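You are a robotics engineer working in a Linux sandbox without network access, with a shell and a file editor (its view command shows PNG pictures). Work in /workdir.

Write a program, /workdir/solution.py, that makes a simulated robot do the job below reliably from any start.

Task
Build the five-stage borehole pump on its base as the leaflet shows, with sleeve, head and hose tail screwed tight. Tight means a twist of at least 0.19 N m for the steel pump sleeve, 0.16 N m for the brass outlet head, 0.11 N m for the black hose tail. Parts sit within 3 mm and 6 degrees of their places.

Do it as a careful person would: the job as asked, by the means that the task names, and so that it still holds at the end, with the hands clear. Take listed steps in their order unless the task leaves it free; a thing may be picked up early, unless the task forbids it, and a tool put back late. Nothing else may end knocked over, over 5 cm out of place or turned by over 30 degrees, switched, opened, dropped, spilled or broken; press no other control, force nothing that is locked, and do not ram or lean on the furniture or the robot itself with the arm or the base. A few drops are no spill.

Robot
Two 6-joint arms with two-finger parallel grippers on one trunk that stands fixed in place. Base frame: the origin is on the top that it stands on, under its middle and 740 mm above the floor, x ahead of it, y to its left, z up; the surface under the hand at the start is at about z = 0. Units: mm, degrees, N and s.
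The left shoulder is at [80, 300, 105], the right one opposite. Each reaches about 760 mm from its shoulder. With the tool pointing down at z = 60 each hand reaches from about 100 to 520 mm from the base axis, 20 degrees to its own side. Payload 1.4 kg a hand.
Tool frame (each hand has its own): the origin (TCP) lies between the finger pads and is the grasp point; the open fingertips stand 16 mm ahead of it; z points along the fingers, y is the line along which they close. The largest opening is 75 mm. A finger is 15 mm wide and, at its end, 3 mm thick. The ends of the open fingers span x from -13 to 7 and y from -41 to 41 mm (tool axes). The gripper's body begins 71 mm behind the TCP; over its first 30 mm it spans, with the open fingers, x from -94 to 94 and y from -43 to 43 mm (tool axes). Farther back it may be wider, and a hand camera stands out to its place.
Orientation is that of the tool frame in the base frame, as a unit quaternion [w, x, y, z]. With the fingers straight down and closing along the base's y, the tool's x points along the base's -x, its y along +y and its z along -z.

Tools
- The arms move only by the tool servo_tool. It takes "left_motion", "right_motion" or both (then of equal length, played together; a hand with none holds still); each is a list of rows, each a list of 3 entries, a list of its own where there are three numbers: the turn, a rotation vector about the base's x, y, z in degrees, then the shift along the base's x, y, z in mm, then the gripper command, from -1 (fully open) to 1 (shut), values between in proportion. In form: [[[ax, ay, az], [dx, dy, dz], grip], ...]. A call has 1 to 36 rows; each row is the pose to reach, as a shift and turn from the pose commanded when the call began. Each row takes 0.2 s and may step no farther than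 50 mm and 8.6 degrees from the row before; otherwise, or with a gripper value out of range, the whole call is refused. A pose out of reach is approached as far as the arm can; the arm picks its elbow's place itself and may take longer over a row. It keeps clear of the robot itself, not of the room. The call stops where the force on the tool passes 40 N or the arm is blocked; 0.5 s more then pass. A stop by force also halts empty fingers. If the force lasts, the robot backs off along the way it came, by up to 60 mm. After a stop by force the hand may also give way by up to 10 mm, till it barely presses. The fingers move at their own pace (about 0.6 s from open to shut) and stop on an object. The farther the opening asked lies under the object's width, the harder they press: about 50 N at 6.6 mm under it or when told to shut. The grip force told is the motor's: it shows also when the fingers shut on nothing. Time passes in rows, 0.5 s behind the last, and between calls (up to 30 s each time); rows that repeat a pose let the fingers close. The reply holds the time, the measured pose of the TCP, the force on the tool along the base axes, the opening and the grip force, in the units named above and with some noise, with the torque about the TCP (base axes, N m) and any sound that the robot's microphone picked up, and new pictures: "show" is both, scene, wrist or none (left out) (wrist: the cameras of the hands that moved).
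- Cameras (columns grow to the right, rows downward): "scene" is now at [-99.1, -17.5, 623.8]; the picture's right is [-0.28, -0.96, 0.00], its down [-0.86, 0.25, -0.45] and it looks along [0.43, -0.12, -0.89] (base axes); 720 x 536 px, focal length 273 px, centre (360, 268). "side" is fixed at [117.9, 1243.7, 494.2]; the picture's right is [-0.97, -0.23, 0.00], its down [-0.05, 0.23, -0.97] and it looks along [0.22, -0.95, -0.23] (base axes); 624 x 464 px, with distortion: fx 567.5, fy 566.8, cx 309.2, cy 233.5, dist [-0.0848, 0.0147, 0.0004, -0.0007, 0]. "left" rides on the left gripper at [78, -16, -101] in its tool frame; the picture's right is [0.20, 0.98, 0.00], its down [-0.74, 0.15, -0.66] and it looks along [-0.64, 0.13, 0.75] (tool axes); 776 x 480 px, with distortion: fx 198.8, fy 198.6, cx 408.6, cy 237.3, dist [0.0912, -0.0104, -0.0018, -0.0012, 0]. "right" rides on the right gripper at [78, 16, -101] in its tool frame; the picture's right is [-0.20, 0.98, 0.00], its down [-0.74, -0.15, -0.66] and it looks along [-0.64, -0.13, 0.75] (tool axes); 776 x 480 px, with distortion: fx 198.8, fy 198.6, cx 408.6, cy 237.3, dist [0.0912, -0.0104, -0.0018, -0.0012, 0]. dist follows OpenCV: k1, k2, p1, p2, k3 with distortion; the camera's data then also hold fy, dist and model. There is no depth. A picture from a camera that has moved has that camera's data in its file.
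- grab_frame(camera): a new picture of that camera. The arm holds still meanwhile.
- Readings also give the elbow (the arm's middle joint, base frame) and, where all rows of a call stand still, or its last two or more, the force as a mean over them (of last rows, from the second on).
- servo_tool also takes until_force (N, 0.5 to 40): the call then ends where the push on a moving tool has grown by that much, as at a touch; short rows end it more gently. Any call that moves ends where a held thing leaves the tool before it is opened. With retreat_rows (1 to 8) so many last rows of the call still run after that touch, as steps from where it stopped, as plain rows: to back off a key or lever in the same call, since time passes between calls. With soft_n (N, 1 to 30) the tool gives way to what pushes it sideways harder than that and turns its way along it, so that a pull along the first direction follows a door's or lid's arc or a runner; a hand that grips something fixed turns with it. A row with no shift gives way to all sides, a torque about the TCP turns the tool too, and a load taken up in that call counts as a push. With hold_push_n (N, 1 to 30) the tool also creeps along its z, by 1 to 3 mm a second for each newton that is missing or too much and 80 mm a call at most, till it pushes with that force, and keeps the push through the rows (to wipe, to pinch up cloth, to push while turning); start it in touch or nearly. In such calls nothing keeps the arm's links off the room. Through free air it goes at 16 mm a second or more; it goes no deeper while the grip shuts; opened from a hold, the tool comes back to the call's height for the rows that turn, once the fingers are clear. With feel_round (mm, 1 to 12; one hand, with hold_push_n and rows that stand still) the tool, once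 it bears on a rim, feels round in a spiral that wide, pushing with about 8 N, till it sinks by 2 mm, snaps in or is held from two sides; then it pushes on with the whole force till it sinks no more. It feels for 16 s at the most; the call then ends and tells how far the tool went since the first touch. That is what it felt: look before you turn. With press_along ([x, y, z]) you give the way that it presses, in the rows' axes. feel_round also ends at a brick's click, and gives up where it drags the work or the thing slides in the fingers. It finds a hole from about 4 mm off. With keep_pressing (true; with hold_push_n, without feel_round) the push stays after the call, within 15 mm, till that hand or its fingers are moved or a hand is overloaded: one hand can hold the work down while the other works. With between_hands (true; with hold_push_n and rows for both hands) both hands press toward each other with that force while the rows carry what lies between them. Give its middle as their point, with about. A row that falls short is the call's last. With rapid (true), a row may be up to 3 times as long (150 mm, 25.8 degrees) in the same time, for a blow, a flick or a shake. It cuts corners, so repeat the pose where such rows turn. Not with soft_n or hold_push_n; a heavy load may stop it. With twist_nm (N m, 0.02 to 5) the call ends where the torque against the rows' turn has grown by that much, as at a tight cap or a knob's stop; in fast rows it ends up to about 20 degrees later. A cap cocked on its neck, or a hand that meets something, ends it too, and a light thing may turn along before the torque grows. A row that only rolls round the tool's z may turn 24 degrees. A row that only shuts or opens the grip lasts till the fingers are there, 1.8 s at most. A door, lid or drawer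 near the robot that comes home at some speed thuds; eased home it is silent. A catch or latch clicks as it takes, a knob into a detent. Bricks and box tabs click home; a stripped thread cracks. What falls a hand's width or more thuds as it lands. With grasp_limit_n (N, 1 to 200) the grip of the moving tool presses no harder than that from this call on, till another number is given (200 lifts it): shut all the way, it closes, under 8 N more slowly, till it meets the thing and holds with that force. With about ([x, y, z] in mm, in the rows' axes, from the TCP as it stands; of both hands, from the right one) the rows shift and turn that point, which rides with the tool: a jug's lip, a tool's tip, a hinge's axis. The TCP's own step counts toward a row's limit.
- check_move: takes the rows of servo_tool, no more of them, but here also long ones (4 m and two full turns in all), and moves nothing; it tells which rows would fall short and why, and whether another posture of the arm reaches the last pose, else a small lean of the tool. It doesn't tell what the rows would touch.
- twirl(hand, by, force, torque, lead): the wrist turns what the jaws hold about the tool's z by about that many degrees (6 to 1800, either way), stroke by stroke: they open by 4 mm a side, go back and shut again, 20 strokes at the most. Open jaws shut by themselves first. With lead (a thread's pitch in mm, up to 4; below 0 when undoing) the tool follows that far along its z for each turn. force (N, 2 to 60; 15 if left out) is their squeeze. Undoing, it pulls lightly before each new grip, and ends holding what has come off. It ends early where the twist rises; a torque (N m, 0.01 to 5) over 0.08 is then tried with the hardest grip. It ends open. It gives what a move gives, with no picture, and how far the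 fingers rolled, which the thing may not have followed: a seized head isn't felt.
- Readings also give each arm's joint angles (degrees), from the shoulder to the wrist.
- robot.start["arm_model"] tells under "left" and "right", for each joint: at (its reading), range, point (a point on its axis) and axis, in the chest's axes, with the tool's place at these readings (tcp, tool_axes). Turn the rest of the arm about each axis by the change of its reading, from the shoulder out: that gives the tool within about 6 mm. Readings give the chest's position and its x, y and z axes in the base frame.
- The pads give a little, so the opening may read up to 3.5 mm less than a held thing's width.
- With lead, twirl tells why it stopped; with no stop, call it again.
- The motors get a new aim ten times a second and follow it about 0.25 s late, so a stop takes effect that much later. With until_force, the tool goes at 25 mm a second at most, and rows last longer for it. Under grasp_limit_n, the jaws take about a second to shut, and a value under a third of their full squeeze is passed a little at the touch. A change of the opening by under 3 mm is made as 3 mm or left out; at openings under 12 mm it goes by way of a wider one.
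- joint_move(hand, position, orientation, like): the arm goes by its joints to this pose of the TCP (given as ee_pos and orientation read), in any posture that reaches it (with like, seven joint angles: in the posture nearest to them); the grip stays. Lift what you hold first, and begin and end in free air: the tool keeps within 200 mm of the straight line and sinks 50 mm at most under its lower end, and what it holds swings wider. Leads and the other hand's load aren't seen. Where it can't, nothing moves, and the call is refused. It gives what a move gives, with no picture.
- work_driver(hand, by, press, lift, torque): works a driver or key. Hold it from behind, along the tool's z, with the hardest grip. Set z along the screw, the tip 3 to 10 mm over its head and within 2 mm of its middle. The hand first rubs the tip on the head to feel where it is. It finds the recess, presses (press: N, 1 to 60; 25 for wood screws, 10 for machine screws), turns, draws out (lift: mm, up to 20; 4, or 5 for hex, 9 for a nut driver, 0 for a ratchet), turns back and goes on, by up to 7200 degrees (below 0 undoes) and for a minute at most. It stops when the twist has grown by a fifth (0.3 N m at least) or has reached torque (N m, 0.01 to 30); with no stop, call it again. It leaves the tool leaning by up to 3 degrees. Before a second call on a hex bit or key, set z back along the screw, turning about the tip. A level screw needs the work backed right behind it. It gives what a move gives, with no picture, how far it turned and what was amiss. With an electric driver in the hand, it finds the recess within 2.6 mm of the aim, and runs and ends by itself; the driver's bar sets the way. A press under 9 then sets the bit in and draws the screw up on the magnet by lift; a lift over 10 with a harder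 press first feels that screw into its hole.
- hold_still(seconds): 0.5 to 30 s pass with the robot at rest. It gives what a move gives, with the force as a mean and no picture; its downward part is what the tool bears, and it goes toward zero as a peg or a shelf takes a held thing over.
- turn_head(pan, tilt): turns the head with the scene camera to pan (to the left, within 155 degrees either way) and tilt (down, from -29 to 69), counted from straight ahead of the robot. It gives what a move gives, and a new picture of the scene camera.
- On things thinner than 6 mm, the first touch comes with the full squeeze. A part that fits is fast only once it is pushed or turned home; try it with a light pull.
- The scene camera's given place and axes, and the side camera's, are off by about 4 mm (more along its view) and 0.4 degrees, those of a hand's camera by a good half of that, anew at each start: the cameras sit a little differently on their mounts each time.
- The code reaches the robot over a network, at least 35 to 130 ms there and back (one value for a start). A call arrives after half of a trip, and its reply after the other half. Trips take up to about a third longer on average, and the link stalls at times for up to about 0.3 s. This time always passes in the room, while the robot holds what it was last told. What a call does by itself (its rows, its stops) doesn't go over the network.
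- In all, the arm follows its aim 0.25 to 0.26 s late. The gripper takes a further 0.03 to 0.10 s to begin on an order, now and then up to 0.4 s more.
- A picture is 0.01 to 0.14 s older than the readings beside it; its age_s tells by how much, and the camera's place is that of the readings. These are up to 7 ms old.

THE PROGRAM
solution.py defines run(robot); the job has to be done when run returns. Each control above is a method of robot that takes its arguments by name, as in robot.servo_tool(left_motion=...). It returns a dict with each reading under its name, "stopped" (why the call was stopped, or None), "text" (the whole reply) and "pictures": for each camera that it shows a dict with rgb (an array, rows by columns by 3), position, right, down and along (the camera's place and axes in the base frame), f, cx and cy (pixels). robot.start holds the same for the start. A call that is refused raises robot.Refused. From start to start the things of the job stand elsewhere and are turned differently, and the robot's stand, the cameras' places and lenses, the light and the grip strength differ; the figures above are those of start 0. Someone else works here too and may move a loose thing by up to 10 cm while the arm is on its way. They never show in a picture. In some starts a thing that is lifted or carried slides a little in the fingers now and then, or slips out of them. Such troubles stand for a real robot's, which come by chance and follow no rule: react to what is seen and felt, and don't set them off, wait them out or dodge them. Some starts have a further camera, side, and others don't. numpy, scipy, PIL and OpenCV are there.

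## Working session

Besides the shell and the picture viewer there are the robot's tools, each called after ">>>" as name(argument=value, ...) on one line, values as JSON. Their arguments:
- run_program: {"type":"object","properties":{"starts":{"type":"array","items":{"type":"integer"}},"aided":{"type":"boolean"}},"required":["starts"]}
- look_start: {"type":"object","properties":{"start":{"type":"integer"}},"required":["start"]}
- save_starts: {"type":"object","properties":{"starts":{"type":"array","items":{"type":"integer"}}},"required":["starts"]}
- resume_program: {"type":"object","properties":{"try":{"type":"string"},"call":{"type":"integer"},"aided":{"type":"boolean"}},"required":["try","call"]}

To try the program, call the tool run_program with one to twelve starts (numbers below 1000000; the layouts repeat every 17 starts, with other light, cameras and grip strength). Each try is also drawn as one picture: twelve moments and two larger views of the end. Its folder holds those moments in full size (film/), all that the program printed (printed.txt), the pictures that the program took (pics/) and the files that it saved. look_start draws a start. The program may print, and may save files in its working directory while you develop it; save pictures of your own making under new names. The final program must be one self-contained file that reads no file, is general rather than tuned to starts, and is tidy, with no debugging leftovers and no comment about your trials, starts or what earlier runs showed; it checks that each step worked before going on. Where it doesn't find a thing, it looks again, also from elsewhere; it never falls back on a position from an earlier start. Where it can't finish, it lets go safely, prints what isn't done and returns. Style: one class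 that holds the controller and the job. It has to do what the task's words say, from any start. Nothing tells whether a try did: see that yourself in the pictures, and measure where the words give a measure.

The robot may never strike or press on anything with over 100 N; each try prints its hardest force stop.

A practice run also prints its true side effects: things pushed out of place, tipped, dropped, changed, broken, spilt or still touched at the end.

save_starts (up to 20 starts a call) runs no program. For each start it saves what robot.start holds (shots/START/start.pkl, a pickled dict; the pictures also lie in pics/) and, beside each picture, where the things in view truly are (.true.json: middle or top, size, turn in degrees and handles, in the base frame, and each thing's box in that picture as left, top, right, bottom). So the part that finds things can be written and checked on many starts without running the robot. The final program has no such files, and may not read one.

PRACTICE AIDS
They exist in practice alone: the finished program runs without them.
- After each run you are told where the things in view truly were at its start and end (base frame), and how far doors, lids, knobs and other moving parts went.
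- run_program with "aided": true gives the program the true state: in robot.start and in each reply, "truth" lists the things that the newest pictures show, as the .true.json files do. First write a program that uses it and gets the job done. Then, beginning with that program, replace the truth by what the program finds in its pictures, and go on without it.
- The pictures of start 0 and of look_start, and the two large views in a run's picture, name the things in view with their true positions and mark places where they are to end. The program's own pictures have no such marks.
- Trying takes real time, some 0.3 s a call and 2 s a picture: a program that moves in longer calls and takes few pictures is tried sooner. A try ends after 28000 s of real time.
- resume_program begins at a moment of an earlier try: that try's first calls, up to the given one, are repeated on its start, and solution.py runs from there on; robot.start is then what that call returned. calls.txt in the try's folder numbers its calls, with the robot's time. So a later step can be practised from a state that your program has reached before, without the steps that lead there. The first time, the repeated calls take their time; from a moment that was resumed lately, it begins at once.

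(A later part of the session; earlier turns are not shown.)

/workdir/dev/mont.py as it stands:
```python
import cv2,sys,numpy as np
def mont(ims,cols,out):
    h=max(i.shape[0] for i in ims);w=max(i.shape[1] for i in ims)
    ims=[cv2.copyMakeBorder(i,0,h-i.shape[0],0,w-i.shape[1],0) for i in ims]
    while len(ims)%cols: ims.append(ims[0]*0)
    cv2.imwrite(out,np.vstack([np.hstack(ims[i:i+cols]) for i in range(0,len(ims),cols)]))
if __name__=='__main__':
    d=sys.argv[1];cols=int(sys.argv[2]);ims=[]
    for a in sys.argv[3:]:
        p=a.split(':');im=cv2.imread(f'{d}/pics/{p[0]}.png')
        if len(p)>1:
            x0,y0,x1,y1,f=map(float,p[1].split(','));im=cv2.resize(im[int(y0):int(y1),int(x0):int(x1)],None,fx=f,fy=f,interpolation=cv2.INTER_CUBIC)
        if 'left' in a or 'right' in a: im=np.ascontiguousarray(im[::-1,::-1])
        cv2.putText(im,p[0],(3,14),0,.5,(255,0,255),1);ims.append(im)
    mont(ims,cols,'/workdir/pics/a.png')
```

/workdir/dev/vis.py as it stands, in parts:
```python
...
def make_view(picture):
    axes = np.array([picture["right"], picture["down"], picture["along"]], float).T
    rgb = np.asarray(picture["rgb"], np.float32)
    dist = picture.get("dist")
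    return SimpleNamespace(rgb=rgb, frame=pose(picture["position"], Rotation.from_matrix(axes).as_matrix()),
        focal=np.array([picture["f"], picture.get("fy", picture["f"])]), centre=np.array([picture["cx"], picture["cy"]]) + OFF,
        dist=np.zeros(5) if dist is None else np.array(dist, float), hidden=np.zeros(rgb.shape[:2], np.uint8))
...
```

>>> run_program(starts=[0,2,4,10], aided=true)

```text
start 0: the program ran to its end; ended at 50 s after 42 calls; force stops 0; side effects: none; picture: runs/007_start0/film.png
truly, at the start (base frame, mm): strainer ring middle [620.0, 354.0, 15.0], turned -159.0 degrees; orange stage impeller middle [477.0, -60.0, 9.0], turned 16.0 degrees; grey diffuser middle [241.0, -212.0, 10.0], turned -24.0 degrees; orange stage impeller middle [331.0, 183.0, 9.0], turned 170.0 degrees; grey diffuser middle [384.0, -138.0, 10.0], turned -103.0 degrees; orange stage impeller middle [370.0, 257.0, 9.0], turned 167.0 degrees; grey diffuser middle [352.0, -476.0, 10.0], turned 175.0 degrees; orange stage impeller middle [376.0, 111.0, 9.0], turned -81.0 degrees; grey diffuser middle [408.0, -392.0, 10.0], turned -75.0 degrees; orange stage impeller middle [299.0, 82.0, 9.0], turned -155.0 degrees; grey diffuser middle [466.0, -256.0, 10.0], turned 17.0 degrees; white bearing spider middle [515.0, 268.0, 6.0], turned -93.0 degrees; red check valve middle [322.0, -351.0, 13.0], turned -140.0 degrees; steel pump sleeve middle [240.0, -19.0, 30.0], turned -163.0 degrees; brass outlet head middle [466.0, 57.0, 19.0], turned -85.0 degrees; black hose tail middle [215.0, -310.0, 23.0], turned -154.0 degrees
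truly, at the end (base frame, mm): strainer ring middle [620.0, 354.0, 15.0], turned -159.0 degrees; orange stage impeller middle [477.0, -60.0, 9.0], turned 16.0 degrees; grey diffuser middle [241.0, -212.0, 10.0], turned -24.0 degrees; orange stage impeller middle [331.0, 183.0, 9.0], turned 170.0 degrees; grey diffuser middle [384.0, -138.0, 10.0], turned -103.0 degrees; orange stage impeller middle [370.0, 257.0, 9.0], turned 167.0 degrees; grey diffuser middle [352.0, -476.0, 10.0], turned 175.0 degrees; orange stage impeller middle [376.0, 111.0, 9.0], turned -81.0 degrees; grey diffuser middle [408.0, -392.0, 10.0], turned -75.0 degrees; orange stage impeller middle [299.0, 82.0, 9.0], turned -155.0 degrees; grey diffuser middle [466.0, -256.0, 10.0], turned 17.0 degrees; white bearing spider middle [515.0, 268.0, 6.0], turned -93.0 degrees; red check valve middle [322.0, -351.0, 13.0], turned -140.0 degrees; steel pump sleeve middle [240.0, -19.0, 30.0], turned -163.0 degrees; brass outlet head middle [466.0, 57.0, 19.0], turned -85.0 degrees; black hose tail middle [215.0, -310.0, 23.0], turned -154.0 degrees

start 2: the program ran to its end; ended at 51 s after 42 calls; force stops 0; side effects: none; picture: runs/007_start2/film.png
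truly, at the start (base frame, mm): strainer ring middle [576.0, 360.0, 15.0], turned 161.0 degrees; orange stage impeller middle [291.0, 51.0, 9.0], turned 86.0 degrees; grey diffuser middle [133.0, -34.0, 10.0], turned 129.0 degrees; orange stage impeller middle [239.0, 161.0, 9.0], turned -136.0 degrees; grey diffuser middle [220.0, 22.0, 10.0], turned 4.0 degrees; orange stage impeller middle [447.0, 434.0, 9.0], turned -129.0 degrees; grey diffuser middle [269.0, -322.0, 10.0], turned -27.0 degrees; orange stage impeller middle [165.0, 228.0, 9.0], turned -177.0 degrees; grey diffuser middle [401.0, -176.0, 10.0], turned -44.0 degrees; orange stage impeller middle [355.0, 341.0, 9.0], turned 2.0 degrees; grey diffuser middle [467.0, -441.0, 10.0], turned -140.0 degrees; white bearing spider middle [438.0, 235.0, 6.0], turned -152.0 degrees; red check valve middle [345.0, -99.0, 13.0], turned 158.0 degrees; steel pump sleeve middle [456.0, 92.0, 30.0], turned 29.0 degrees; brass outlet head middle [498.0, -126.0, 19.0], turned -112.0 degrees; black hose tail middle [492.0, -233.0, 23.0], turned -129.0 degrees
truly, at the end (base frame, mm): strainer ring middle [576.0, 360.0, 15.0], turned 161.0 degrees; orange stage impeller middle [291.0, 51.0, 9.0], turned 86.0 degrees; grey diffuser middle [133.0, -34.0, 10.0], turned 129.0 degrees; orange stage impeller middle [239.0, 161.0, 9.0], turned -136.0 degrees; grey diffuser middle [220.0, 22.0, 10.0], turned 4.0 degrees; orange stage impeller middle [447.0, 434.0, 9.0], turned -129.0 degrees; grey diffuser middle [269.0, -322.0, 10.0], turned -27.0 degrees; orange stage impeller middle [165.0, 228.0, 9.0], turned -177.0 degrees; grey diffuser middle [401.0, -176.0, 10.0], turned -44.0 degrees; orange stage impeller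 middle [355.0, 341.0, 9.0], turned 2.0 degrees; grey diffuser middle [467.0, -441.0, 10.0], turned -140.0 degrees; white bearing spider middle [438.0, 235.0, 6.0], turned -152.0 degrees; red check valve middle [345.0, -99.0, 13.0], turned 158.0 degrees; steel pump sleeve middle [456.0, 92.0, 30.0], turned 29.0 degrees; brass outlet head middle [498.0, -126.0, 19.0], turned -112.0 degrees; black hose tail middle [492.0, -233.0, 23.0], turned -129.0 degrees

start 4: the program ran to its end; ended at 49 s after 42 calls; force stops 0; side effects: none; picture: runs/007_start4/film.png
truly, at the start (base frame, mm): strainer ring middle [409.0, 316.0, 15.0], turned -162.0 degrees; orange stage impeller middle [578.0, 189.0, 9.0], turned -116.0 degrees; grey diffuser middle [217.0, -202.0, 10.0], turned 84.0 degrees; orange stage impeller middle [180.0, 165.0, 9.0], turned 54.0 degrees; grey diffuser middle [273.0, -349.0, 10.0], turned 25.0 degrees; orange stage impeller middle [296.0, 116.0, 9.0], turned 118.0 degrees; grey diffuser middle [414.0, -220.0, 10.0], turned 155.0 degrees; orange stage impeller middle [374.0, 198.0, 9.0], turned -33.0 degrees; grey diffuser middle [473.0, -93.0, 10.0], turned 120.0 degrees; orange stage impeller middle [407.0, 126.0, 9.0], turned 164.0 degrees; grey diffuser middle [408.0, -475.0, 10.0], turned 143.0 degrees; white bearing spider middle [285.0, -21.0, 6.0], turned -96.0 degrees; red check valve middle [162.0, -434.0, 13.0], turned 41.0 degrees; steel pump sleeve middle [398.0, 28.0, 64.0], turned -76.0 degrees; brass outlet head middle [444.0, -318.0, 19.0], turned 27.0 degrees; black hose tail middle [497.0, -464.0, 23.0], turned -48.0 degrees
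truly, at the end (base frame, mm): strainer ring middle [409.0, 316.0, 15.0], turned -162.0 degrees; orange stage impeller middle [578.0, 189.0, 9.0], turned -116.0 degrees; grey diffuser middle [217.0, -202.0, 10.0], turned 84.0 degrees; orange stage impeller middle [180.0, 165.0, 9.0], turned 54.0 degrees; grey diffuser middle [273.0, -349.0, 10.0], turned 25.0 degrees; orange stage impeller middle [296.0, 116.0, 9.0], turned 118.0 degrees; grey diffuser middle [414.0, -220.0, 10.0], turned 155.0 degrees; orange stage impeller middle [374.0, 198.0, 9.0], turned -33.0 degrees; grey diffuser middle [473.0, -93.0, 10.0], turned 120.0 degrees; orange stage impeller middle [407.0, 126.0, 9.0], turned 164.0 degrees; grey diffuser middle [408.0, -475.0, 10.0], turned 143.0 degrees; white bearing spider middle [285.0, -21.0, 6.0], turned -96.0 degrees; red check valve middle [162.0, -434.0, 13.0], turned 41.0 degrees; steel pump sleeve middle [398.0, 28.0, 64.0], turned -76.0 degrees; brass outlet head middle [444.0, -318.0, 19.0], turned 27.0 degrees; black hose tail middle [497.0, -464.0, 23.0], turned -48.0 degrees

start 10: the program ran to its end; ended at 48 s after 42 calls; force stops 0; side effects: none; picture: runs/007_start10/film.png
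truly, at the start (base frame, mm): strainer ring middle [432.0, 223.0, 15.0], turned 180.0 degrees; orange stage impeller middle [194.0, -96.0, 9.0], turned -2.0 degrees; grey diffuser middle [375.0, -97.0, 10.0], turned 55.0 degrees; orange stage impeller middle [345.0, 168.0, 9.0], turned 151.0 degrees; grey diffuser middle [502.0, -70.0, 10.0], turned -82.0 degrees; orange stage impeller middle [291.0, 71.0, 9.0], turned -180.0 degrees; grey diffuser middle [468.0, 46.0, 10.0], turned 12.0 degrees; orange stage impeller middle [186.0, 212.0, 9.0], turned -156.0 degrees; grey diffuser middle [475.0, 130.0, 10.0], turned -27.0 degrees; orange stage impeller middle [269.0, 282.0, 9.0], turned -29.0 degrees; grey diffuser middle [308.0, -234.0, 10.0], turned 123.0 degrees; white bearing spider middle [408.0, 489.0, 6.0], turned -94.0 degrees; red check valve middle [626.0, -147.0, 13.0], turned -6.0 degrees; steel pump sleeve middle [582.0, 451.0, 30.0], turned -86.0 degrees; brass outlet head middle [556.0, -321.0, 19.0], turned -81.0 degrees; black hose tail middle [438.0, -273.0, 23.0], turned 122.0 degrees
truly, at the end (base frame, mm): strainer ring middle [432.0, 223.0, 15.0], turned 180.0 degrees; orange stage impeller middle [194.0, -96.0, 9.0], turned -2.0 degrees; grey diffuser middle [375.0, -97.0, 10.0], turned 55.0 degrees; orange stage impeller middle [345.0, 168.0, 9.0], turned 151.0 degrees; grey diffuser middle [502.0, -70.0, 10.0], turned -82.0 degrees; orange stage impeller middle [291.0, 71.0, 9.0], turned -180.0 degrees; grey diffuser middle [468.0, 46.0, 10.0], turned 12.0 degrees; orange stage impeller middle [186.0, 212.0, 9.0], turned -156.0 degrees; grey diffuser middle [475.0, 130.0, 10.0], turned -27.0 degrees; orange stage impeller middle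 [269.0, 282.0, 9.0], turned -29.0 degrees; grey diffuser middle [308.0, -234.0, 10.0], turned 123.0 degrees; white bearing spider middle [408.0, 489.0, 6.0], turned -94.0 degrees; red check valve middle [626.0, -147.0, 13.0], turned -6.0 degrees; steel pump sleeve middle [582.0, 451.0, 30.0], turned -86.0 degrees; brass outlet head middle [556.0, -321.0, 19.0], turned -81.0 degrees; black hose tail middle [438.0, -273.0, 23.0], turned 122.0 degrees
```

```bash
cd /workdir/dev; cat > t18.py <<'E'
import pickle,glob,numpy as np
np.set_printoptions(precision=1,suppress=True,linewidth=220)
for f in sorted(glob.glob('/workdir/runs/007*/fr.pkl')):
    L=pickle.load(open(f,'rb'));print(f)
    for tag in('band2','band8','low'):
        r=np.array([np.array(l[2])-l[1][-1] for l in L if l[0]==tag])
        with np.printoptions(precision=2): print(tag,'half',(abs(r[0]-r[1])/2).ravel(),'mid',((r[0]+r[1])/2)[0])
    if f.endswith(('start0/fr.pkl','start4/fr.pkl')):
        q0=L[1][1][-1]
        for l in L:
            if l[0].startswith('step'): print(l[0],l[1][-1]-q0,l[2][0]-q0,l[2][1]-q0)
E
python3 t18.py
```

```text
/workdir/runs/007_start0/fr.pkl
band2 half [0.35 1.2  1.25 1.4  0.9  0.8  0.4  1.25 1.15 1.15 1.1  0.85] mid [0.15 0.26 0.18 0.11 0.2  0.  ]
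band8 half [0.35 1.2  1.35 1.3  0.6  0.55 0.45 1.25 1.25 1.15 0.95 0.6 ] mid [ 0.05  0.36  0.08  0.11  0.   -0.05]
low half [0.3  1.15 1.1  1.1  0.6  0.6  0.5  1.15 1.1  1.1  0.95 0.8 ] mid [0.1  0.07 0.21 0.16 0.2  0.  ]
stepA [ 0.1  0.2 -0.2  0.3  0.2  0.2] [ 0.4  1.4 -1.1  1.4  0.5  0.4] [ 0.4  1.6 -1.1  1.2  0.7  0.5]
stepA [ 0.1  0.4 -0.3  0.6  0.4  0.4] [ 0.4  1.4 -1.1  1.4  0.6  0.4] [ 0.4  1.6 -1.   1.1  0.8  0.6]
stepA [ 0.2  0.7 -0.5  0.9  0.6  0.6] [ 0.4  1.4 -1.1  1.4  0.5  0.4] [ 0.4  1.6 -1.   1.1  0.8  0.6]
stepA [ 0.3  0.9 -0.7  1.2  0.8  0.8] [ 0.4  1.4 -1.1  1.4  0.6  0.5] [ 0.5  1.6 -1.   1.1  0.8  0.6]
stepA [ 0.4  1.1 -0.9  1.5  1.   0.9] [ 0.5  1.4 -1.1  1.4  0.6  0.5] [ 0.5  1.6 -1.   1.1  0.9  0.6]
stepA [ 0.4  1.3 -1.   1.8  1.2  1.1] [ 0.5  1.5 -1.2  1.5  0.7  0.6] [ 0.5  1.6 -1.   1.1  0.9  0.6]
stepA [ 0.5  1.6 -1.2  2.1  1.4  1.3] [ 0.5  1.5 -1.2  1.4  0.8  0.8] [ 0.5  1.6 -1.   1.2  0.9  0.6]
stepA [ 0.6  1.8 -1.4  2.4  1.6  1.5] [ 0.6  1.5 -1.2  1.5  1.1  1. ] [ 0.7  1.6 -0.9  1.7  1.   1. ]
stepA [ 0.7  2.  -1.6  2.7  1.8  1.7] [ 0.7  1.5 -1.2  1.7  1.3  1.2] [ 0.7  1.6 -1.   1.8  1.1  1.1]
stepA [ 0.8  2.2 -1.8  3.   2.   1.9] [ 0.7  1.5 -1.2  1.9  1.5  1.4] [ 0.7  1.6 -1.   2.2  1.2  1.4]
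stepA [ 0.8  2.5 -1.9  3.3  2.2  2.1] [ 0.7  1.5 -1.2  2.   1.7  1.4] [ 0.7  1.6 -1.   2.3  1.2  1.5]
stepA [ 0.9  2.7 -2.1  3.6  2.4  2.2] [ 0.7  1.6 -1.2  2.3  1.8  1.8] [ 0.8  1.9 -1.1  2.9  1.7  1.7]
stepA [ 1.   2.9 -2.3  3.9  2.6  2.4] [ 0.7  2.  -1.3  2.5  2.   1.8] [ 0.8  1.9 -1.2  2.9  1.7  1.7]
stepA [ 1.1  3.2 -2.5  4.2  2.8  2.6] [ 0.8  2.1 -1.3  2.8  2.2  1.9] [ 0.8  2.2 -1.3  3.2  1.8  2. ]
stepB [ 1.   2.9 -2.3  3.9  2.6  2.4] [ 0.8  2.1 -1.3  3.   2.3  1.9] [ 0.8  2.2 -1.3  3.2  1.8  2.1]
stepB [ 0.9  2.7 -2.1  3.6  2.4  2.2] [ 0.8  2.1 -1.3  3.   2.2  1.8] [ 0.8  2.2 -1.3  3.2  1.8  2. ]
stepB [ 0.8  2.5 -1.9  3.3  2.2  2.1] [ 0.8  2.1 -1.3  3.   2.2  1.8] [ 0.8  2.2 -1.3  3.2  1.8  2. ]
stepB [ 0.8  2.2 -1.8  3.   2.   1.9] [ 0.7  2.1 -1.3  3.   2.2  1.8] [ 0.7  2.2 -1.3  3.2  1.7  2. ]
stepB [ 0.7  2.  -1.6  2.7  1.8  1.7] [ 0.7  2.1 -1.3  3.   2.1  1.8] [ 0.7  2.2 -1.4  3.2  1.7  2. ]
stepB [ 0.6  1.8 -1.4  2.4  1.6  1.5] [ 0.6  2.1 -1.3  2.9  2.1  1.8] [ 0.7  2.2 -1.4  3.2  1.7  1.9]
stepB [ 0.5  1.6 -1.2  2.1  1.4  1.3] [ 0.6  2.1 -1.3  3.   2.1  1.8] [ 0.6  2.2 -1.4  3.   1.6  1.9]
stepB [ 0.4  1.3 -1.   1.8  1.2  1.1] [ 0.5  2.1 -1.3  2.9  1.6  1.5] [ 0.6  2.2 -1.4  2.7  1.6  1.7]
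stepB [ 0.4  1.1 -0.9  1.5  1.   0.9] [ 0.5  2.  -1.2  2.7  1.6  1.5] [ 0.5  2.2 -1.4  2.5  1.6  1.5]
stepB [ 0.3  0.9 -0.7  1.2  0.8  0.8] [ 0.5  2.  -1.2  2.2  1.5  1.2] [ 0.5  2.1 -1.4  2.4  1.5  1.3]
stepB [ 0.2  0.7 -0.5  0.9  0.6  0.6] [ 0.5  1.9 -1.2  2.1  1.2  1.1] [ 0.5  1.8 -1.   1.6  1.3  1.1]
stepB [ 0.1  0.4 -0.3  0.6  0.4  0.4] [ 0.5  1.6 -1.1  1.6  1.2  1. ] [ 0.5  1.7 -1.   1.4  1.2  0.9]
stepB [ 0.1  0.2 -0.2  0.3  0.2  0.2] [ 0.3  1.6 -1.1  1.6  0.7  0.5] [ 0.4  1.6 -1.   1.2  0.6  0.6]
stepB [0. 0. 0. 0. 0. 0.] [ 0.3  1.3 -1.1  1.3  0.6  0.3] [ 0.4  1.4 -0.9  1.   0.7  0.6]
stepC [-0.1 -0.2  0.2 -0.3 -0.2 -0.2] [ 0.2  1.1 -0.9  0.8  0.2  0.3] [ 0.4  1.3 -0.8  0.7  0.7  0.5]
stepC [-0.1 -0.5  0.3 -0.6 -0.4 -0.4] [ 0.2  0.8 -0.5  0.5  0.1  0.1] [ 0.4  0.6 -0.1  0.   0.3  0.4]
stepC [-0.2 -0.7  0.5 -0.9 -0.6 -0.6] [ 0.2  0.7 -0.5  0.4  0.1 -0.1] [ 0.2  0.6 -0.1 -0.3  0.2  0. ]
stepC [-0.3 -0.9  0.7 -1.2 -0.8 -0.8] [-0.   0.3 -0.1 -0.1 -0.3 -0.3] [ 0.2  0.3  0.2 -0.7 -0.1  0. ]
stepC [-0.4 -1.1  0.9 -1.5 -1.  -0.9] [-0.  -0.2  0.3 -0.6 -0.3 -0.4] [ 0.1  0.2  0.3 -0.7 -0.2 -0.2]
stepC [-0.4 -1.3  1.  -1.8 -1.2 -1.1] [-0.  -0.2  0.4 -0.7 -0.4 -0.4] [ 0.1  0.1  0.3 -0.7 -0.4 -0.7]
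/workdir/runs/007_start10/fr.pkl
band2 half [0.45 1.25 1.2  1.25 1.   0.9  0.25 1.35 1.3  1.4  0.9  0.95] mid [ 0.04  0.08  0.27 -0.05  0.09 -0.01]
band8 half [0.4  1.35 1.4  1.2  0.55 0.6  0.3  1.3  1.2  1.2  0.5  0.6 ] mid [ 0.09  0.08  0.17 -0.    0.14 -0.11]
low half [0.4  1.05 0.85 0.95 0.7  0.6  0.3  1.3  1.05 1.05 0.85 0.7 ] mid [ 0.09  0.35  0.01  0.08  0.09 -0.21]
/workdir/runs/007_start2/fr.pkl
band2 half [0.2  1.2  1.05 1.   0.8  0.55 0.4  1.15 1.1  1.1  0.95 0.65] mid [-0.1   0.25  0.19  0.01 -0.   -0.05]
band8 half [0.3  1.25 1.15 1.05 0.75 0.75 0.45 1.05 1.05 1.05 0.8  0.55] mid [-0.    0.1   0.19  0.06 -0.05 -0.05]
low half [0.4  1.2  0.85 1.1  1.   0.8  0.35 1.1  0.9  0.95 0.8  0.6 ] mid [-0.    0.32 -0.03  0.16 -0.1  -0.1 ]
/workdir/runs/007_start4/fr.pkl
band2 half [0.35 1.15 1.05 1.3  0.95 0.85 0.35 1.3  1.45 1.25 0.9  0.9 ] mid [0.14 0.08 0.4  0.02 0.25 0.04]
band8 half [0.45 1.3  1.3  1.35 0.9  0.7  0.45 1.   1.15 1.05 1.   0.7 ] mid [-0.06  0.23  0.15  0.17 -0.   -0.11]
low half [0.5  1.25 1.2  1.35 1.1  0.8  0.4  1.2  1.25 1.15 0.9  0.85] mid [-0.01  0.14  0.24 -0.08 -0.   -0.01]
stepA [ 0.1  0.2 -0.2  0.3  0.2  0.2] [ 0.4  1.5 -1.   1.3  0.8  0.5] [ 0.5  1.2 -0.8  1.   1.   0.6]
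stepA [ 0.1  0.4 -0.3  0.6  0.4  0.4] [ 0.5  1.5 -1.   1.3  0.8  0.5] [ 0.5  1.2 -0.8  1.   0.9  0.7]
stepA [ 0.2  0.7 -0.5  0.9  0.6  0.6] [ 0.5  1.5 -0.9  1.3  0.9  0.5] [ 0.4  1.2 -0.7  1.   0.9  0.7]
stepA [ 0.3  0.9 -0.7  1.2  0.8  0.8] [ 0.5  1.5 -0.9  1.3  0.9  0.6] [ 0.4  1.2 -0.7  1.   1.   0.7]
stepA [ 0.4  1.1 -0.9  1.5  1.   0.9] [ 0.6  1.5 -0.9  1.3  0.9  0.6] [ 0.5  1.2 -0.7  1.   1.   0.7]
stepA [ 0.4  1.3 -1.   1.8  1.2  1.1] [ 0.6  1.5 -0.9  1.3  0.9  0.6] [ 0.5  1.2 -0.7  1.   1.1  0.7]
stepA [ 0.5  1.6 -1.2  2.1  1.4  1.3] [ 0.5  1.5 -0.9  1.3  1.   0.6] [ 0.5  1.2 -0.7  1.3  1.   0.7]
stepA [ 0.6  1.8 -1.4  2.4  1.6  1.5] [ 0.7  1.5 -0.9  1.6  1.1  0.8] [ 0.5  1.2 -0.7  1.5  1.   0.7]
stepA [ 0.7  2.  -1.6  2.7  1.8  1.7] [ 0.7  1.5 -0.9  1.7  1.2  1. ] [ 0.6  1.2 -0.7  1.9  1.3  0.9]
stepA [ 0.8  2.2 -1.8  3.   2.   1.9] [ 0.6  1.5 -0.9  1.7  1.2  1.1] [ 0.7  1.3 -0.7  2.2  1.4  1. ]
stepA [ 0.8  2.5 -1.9  3.3  2.2  2.1] [ 0.7  1.5 -0.9  2.3  1.4  1.3] [ 0.7  1.3 -0.7  2.3  1.5  1.1]
stepA [ 0.9  2.7 -2.1  3.6  2.4  2.2] [ 0.7  2.  -1.3  2.8  1.5  1.5] [ 0.7  1.6 -0.7  2.6  1.6  1.2]
stepA [ 1.   2.9 -2.3  3.9  2.6  2.4] [ 0.7  2.1 -1.3  3.1  1.5  1.6] [ 0.8  2.2 -1.2  3.1  1.8  1.4]
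stepA [ 1.1  3.2 -2.5  4.2  2.8  2.6] [ 0.8  2.1 -1.3  3.2  2.1  1.9] [ 0.8  2.2 -1.2  3.4  2.2  1.7]
stepB [ 1.   2.9 -2.3  3.9  2.6  2.4] [ 0.8  2.2 -1.4  3.3  2.2  2. ] [ 0.8  2.2 -1.2  3.4  2.2  1.8]
stepB [ 0.9  2.7 -2.1  3.6  2.4  2.2] [ 0.8  2.2 -1.4  3.3  2.1  2. ] [ 0.8  2.2 -1.2  3.4  2.2  1.8]
stepB [ 0.8  2.5 -1.9  3.3  2.2  2.1] [ 0.7  2.2 -1.4  3.3  2.1  1.9] [ 0.8  2.2 -1.3  3.4  2.1  1.7]
stepB [ 0.8  2.2 -1.8  3.   2.   1.9] [ 0.8  2.2 -1.4  3.3  2.1  1.9] [ 0.8  2.2 -1.3  3.4  2.1  1.7]
stepB [ 0.7  2.  -1.6  2.7  1.8  1.7] [ 0.7  2.2 -1.5  3.3  2.   1.9] [ 0.7  2.2 -1.3  3.4  2.1  1.7]
stepB [ 0.6  1.8 -1.4  2.4  1.6  1.5] [ 0.6  2.2 -1.5  3.3  2.   1.9] [ 0.7  2.2 -1.3  3.1  2.   1.7]
stepB [ 0.5  1.6 -1.2  2.1  1.4  1.3] [ 0.6  2.1 -1.5  3.1  2.   1.9] [ 0.6  2.1 -1.3  3.1  2.   1.7]
stepB [ 0.4  1.3 -1.   1.8  1.2  1.1] [ 0.5  2.1 -1.5  3.   1.7  1.6] [ 0.6  2.1 -1.3  3.   2.   1.7]
stepB [ 0.4  1.1 -0.9  1.5  1.   0.9] [ 0.5  2.1 -1.5  2.6  1.4  1.4] [ 0.5  2.1 -1.3  2.3  1.9  1.4]
stepB [ 0.3  0.9 -0.7  1.2  0.8  0.8] [ 0.5  2.1 -1.4  2.4  1.4  1.3] [ 0.5  2.1 -1.3  2.2  1.9  1.4]
stepB [ 0.2  0.7 -0.5  0.9  0.6  0.6] [ 0.4  1.9 -1.4  2.1  1.   1. ] [ 0.4  2.  -1.3  2.   1.2  1.2]
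stepB [ 0.1  0.4 -0.3  0.6  0.4  0.4] [ 0.4  1.9 -1.3  2.   1.   1. ] [ 0.4  1.4 -0.9  1.4  1.1  1. ]
stepB [ 0.1  0.2 -0.2  0.3  0.2  0.2] [ 0.4  1.4 -1.1  1.5  0.8  0.9] [ 0.4  1.3 -0.8  1.3  1.   0.8]
stepB [0. 0. 0. 0. 0. 0.] [ 0.3  1.4 -1.1  1.5  0.4  0.5] [ 0.4  1.3 -0.8  1.1  0.9  0.8]
stepC [-0.1 -0.2  0.2 -0.3 -0.2 -0.2] [ 0.2  1.  -0.8  1.1  0.1  0.3] [ 0.3  1.2 -0.8  0.8  0.6  0.4]
stepC [-0.1 -0.5  0.3 -0.6 -0.4 -0.4] [ 0.1  0.8 -0.5  0.5 -0.   0.2] [ 0.3  0.8 -0.6  0.5  0.6  0.4]
stepC [-0.2 -0.7  0.5 -0.9 -0.6 -0.6] [ 0.2  0.5 -0.4  0.2 -0.   0.1] [ 0.2  0.6 -0.3  0.   0.3 -0. ]
stepC [-0.3 -0.9  0.7 -1.2 -0.8 -0.8] [ 0.1  0.5 -0.3  0.  -0.2  0.1] [ 0.2  0.2 -0.1 -0.2  0.3 -0. ]
stepC [-0.4 -1.1  0.9 -1.5 -1.  -0.9] [ 0.1  0.   0.4 -0.6 -0.4 -0.5] [ 0.1  0.   0.1 -0.6 -0.1 -0.4]
stepC [-0.4 -1.3  1.  -1.8 -1.2 -1.1] [-0.1  0.   0.4 -0.7 -0.6 -0.7] [ 0.1  0.   0.2 -0.8 -0.2 -0.4]
```

```bash
cd /workdir/dev; export OMP_NUM_THREADS=1; cat > t19.py <<'E'
from dbg import *
from vis import *
ims=[]
for s in(0,4,10,15):
    L=pickle.load(open(f'/workdir/runs/005_start{s}/log.pkl','rb'))
    ims.append(cv2.resize(L[3][2]['pictures']['scene']['rgb'][40:440,:,::-1],None,fx=1.3,fy=1.3,interpolation=cv2.INTER_CUBIC))
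    print(make_view(L[3][2]['pictures']['scene']).frame[:3,3])
mont(ims,2,'/workdir/pics/a.png')
E
python3 t19.py
```

```text
[-86.1   0.  634.9]
[-86.1  -0.1 635. ]
[-86.2   0.2 634.9]
[-86.2  -0.  634.8]
```

View /workdir/pics/a.png

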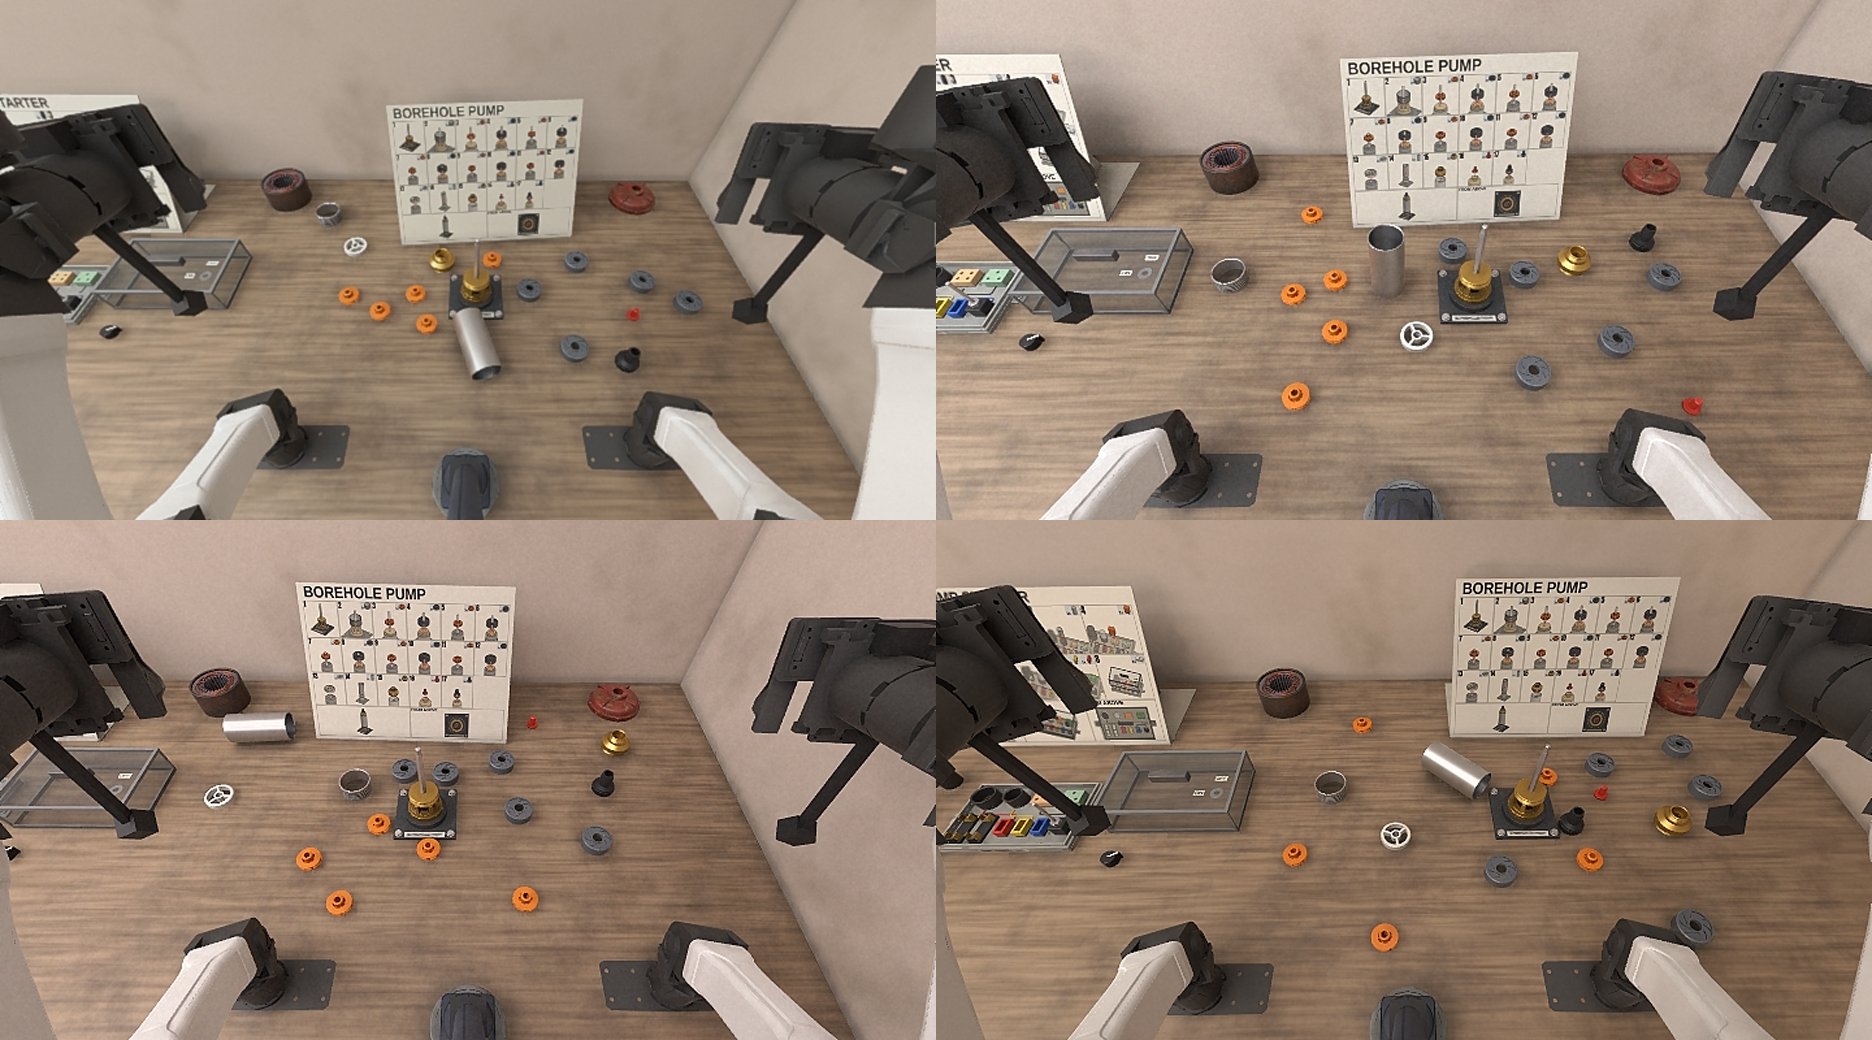

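```bash
cd /workdir/dev; cat t9.py; sed -n 1,60p t8.py; cat t7.py
```

```text
from ba import *
from kin import Arm
items=[]
for s in (0,4,10):
    L=pickle.load(open(f'/workdir/runs/005_start{s}/log.pkl','rb'))
    vs=make_view(L[3][2]['pictures']['scene']);B=find_base(vs).frame
    for n,k,o in L[4:]:
        for h,p in (o.get('pictures') or {}).items():
            v=make_view(p);v.hidden[:]=cv2.dilate((np.indices(v.hidden.shape)[0]>330).astype(np.uint8),np.ones((3,3)))
            r=find(v,base_edges,B,[14,14,14,4,4,4],(0,0,50),[(0,0,0,a,b,0) for a in(-3,0,3) for b in(-3,0,3)],4)
            items.append(dict(v=v,F=r.frame,edges=base_edges,slack=[30,30,30,9,9,9],s=s,h=h,q=np.delete(o[h+'_joint angles'],2),o=o,B=B,model=L[0][2]['arm_model'][h]))
            print(round(r.score,2),end=' ')
names='half thick x0 x1 y1 bolt washer high boss zboss rfl zfl0 zfl1 rthr zthr rtop ztop rsh rtip ztip'.split()
def setter(x):
    vis.PLATE[:]=x[:8];boss,zboss,rfl,zfl0,zfl1,rthr,zthr,rtop,ztop,rsh,rtip,ztip=x[8:]
    PROFILES['base']=((0,6,0),(boss,6,0),(boss,zboss,0),(rfl,zfl0,1),(rfl,zfl1,1),(27,zfl1,0),(27,zthr,0),(rthr,zthr,1),(rthr,ztop-2,0),(rtop,ztop,1),(rsh,ztop,0),(rsh,ztip-14,0),(rtip,ztip-12,0),(rtip,ztip,1),(0,ztip,0))
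    solid.cache_clear()
x=[58,6,-53,-42,38,47,7.5,7.5,40,20,32,20,28,27.7,56,27,70,5.4,3.6,178]
sig=np.ones(20)*3;sig[1]=.01;sig[15]=.01
good=[I for I in items if I['o'][I['h']+'_ee_pos'][2]<200]
x=dims_fit(good,names,x,setter,sig,7)
ims=[zoom(I['v'],apply(I['F'],[0,0,80]),230,520,[apply(I['F'],base_edges(I['v'],I['F'])[0])],str(round(I['score'],2))) for I in good[::6]]
mont(ims[:6],3,'/workdir/pics/a.png')
for I in items: I.pop('edges');I['v'].rgb=I['v'].rgb.astype(np.uint8);del I['v'].tones,I['v'].field
pickle.dump(items,open('/tmp/items.pkl','wb'))
from dbg import *
from vis import *
import time
ims=[]
for s in range(17):
    v=make_view(start(s)['pictures']['scene']);t=time.time();r=find_base(v);F=r.frame
    print(s,round(r.score,2),F[:3,3],rotvec(F),round(time.time()-t,2))
    ims.append(zoom(v,apply(F,[0,0,70]),220,380,[apply(F,base_edges(v,F)[0])],str(s)))
mont(ims[:4],4,'/workdir/pics/a.png')
from kin import arms
for q in [(-20,-45,100,55,90,0),(-25,-55,110,45,90,0)]:print(arms['left'].fk(np.array(q,float))[::2])
from dbg import *
from vis import *
L=pickle.load(open('/workdir/runs/003_start2/log.pkl','rb'))
vs=[make_view(L[i][2]['pictures'][h]) for i,h in((54,'left'),(57,'right'),(5,'left'))]
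ims=[]
for v in vs:
    v.rgb=255*(v.rgb/255)**.7
    ims.append(zoom(v,np.array([364,-20,35.]),150,780))
ims.append(zoom(make_view(start(0)['pictures']['side']),np.array([364,-20,50.]),150,780))
mont(ims,2,'/workdir/pics/a.png')
```

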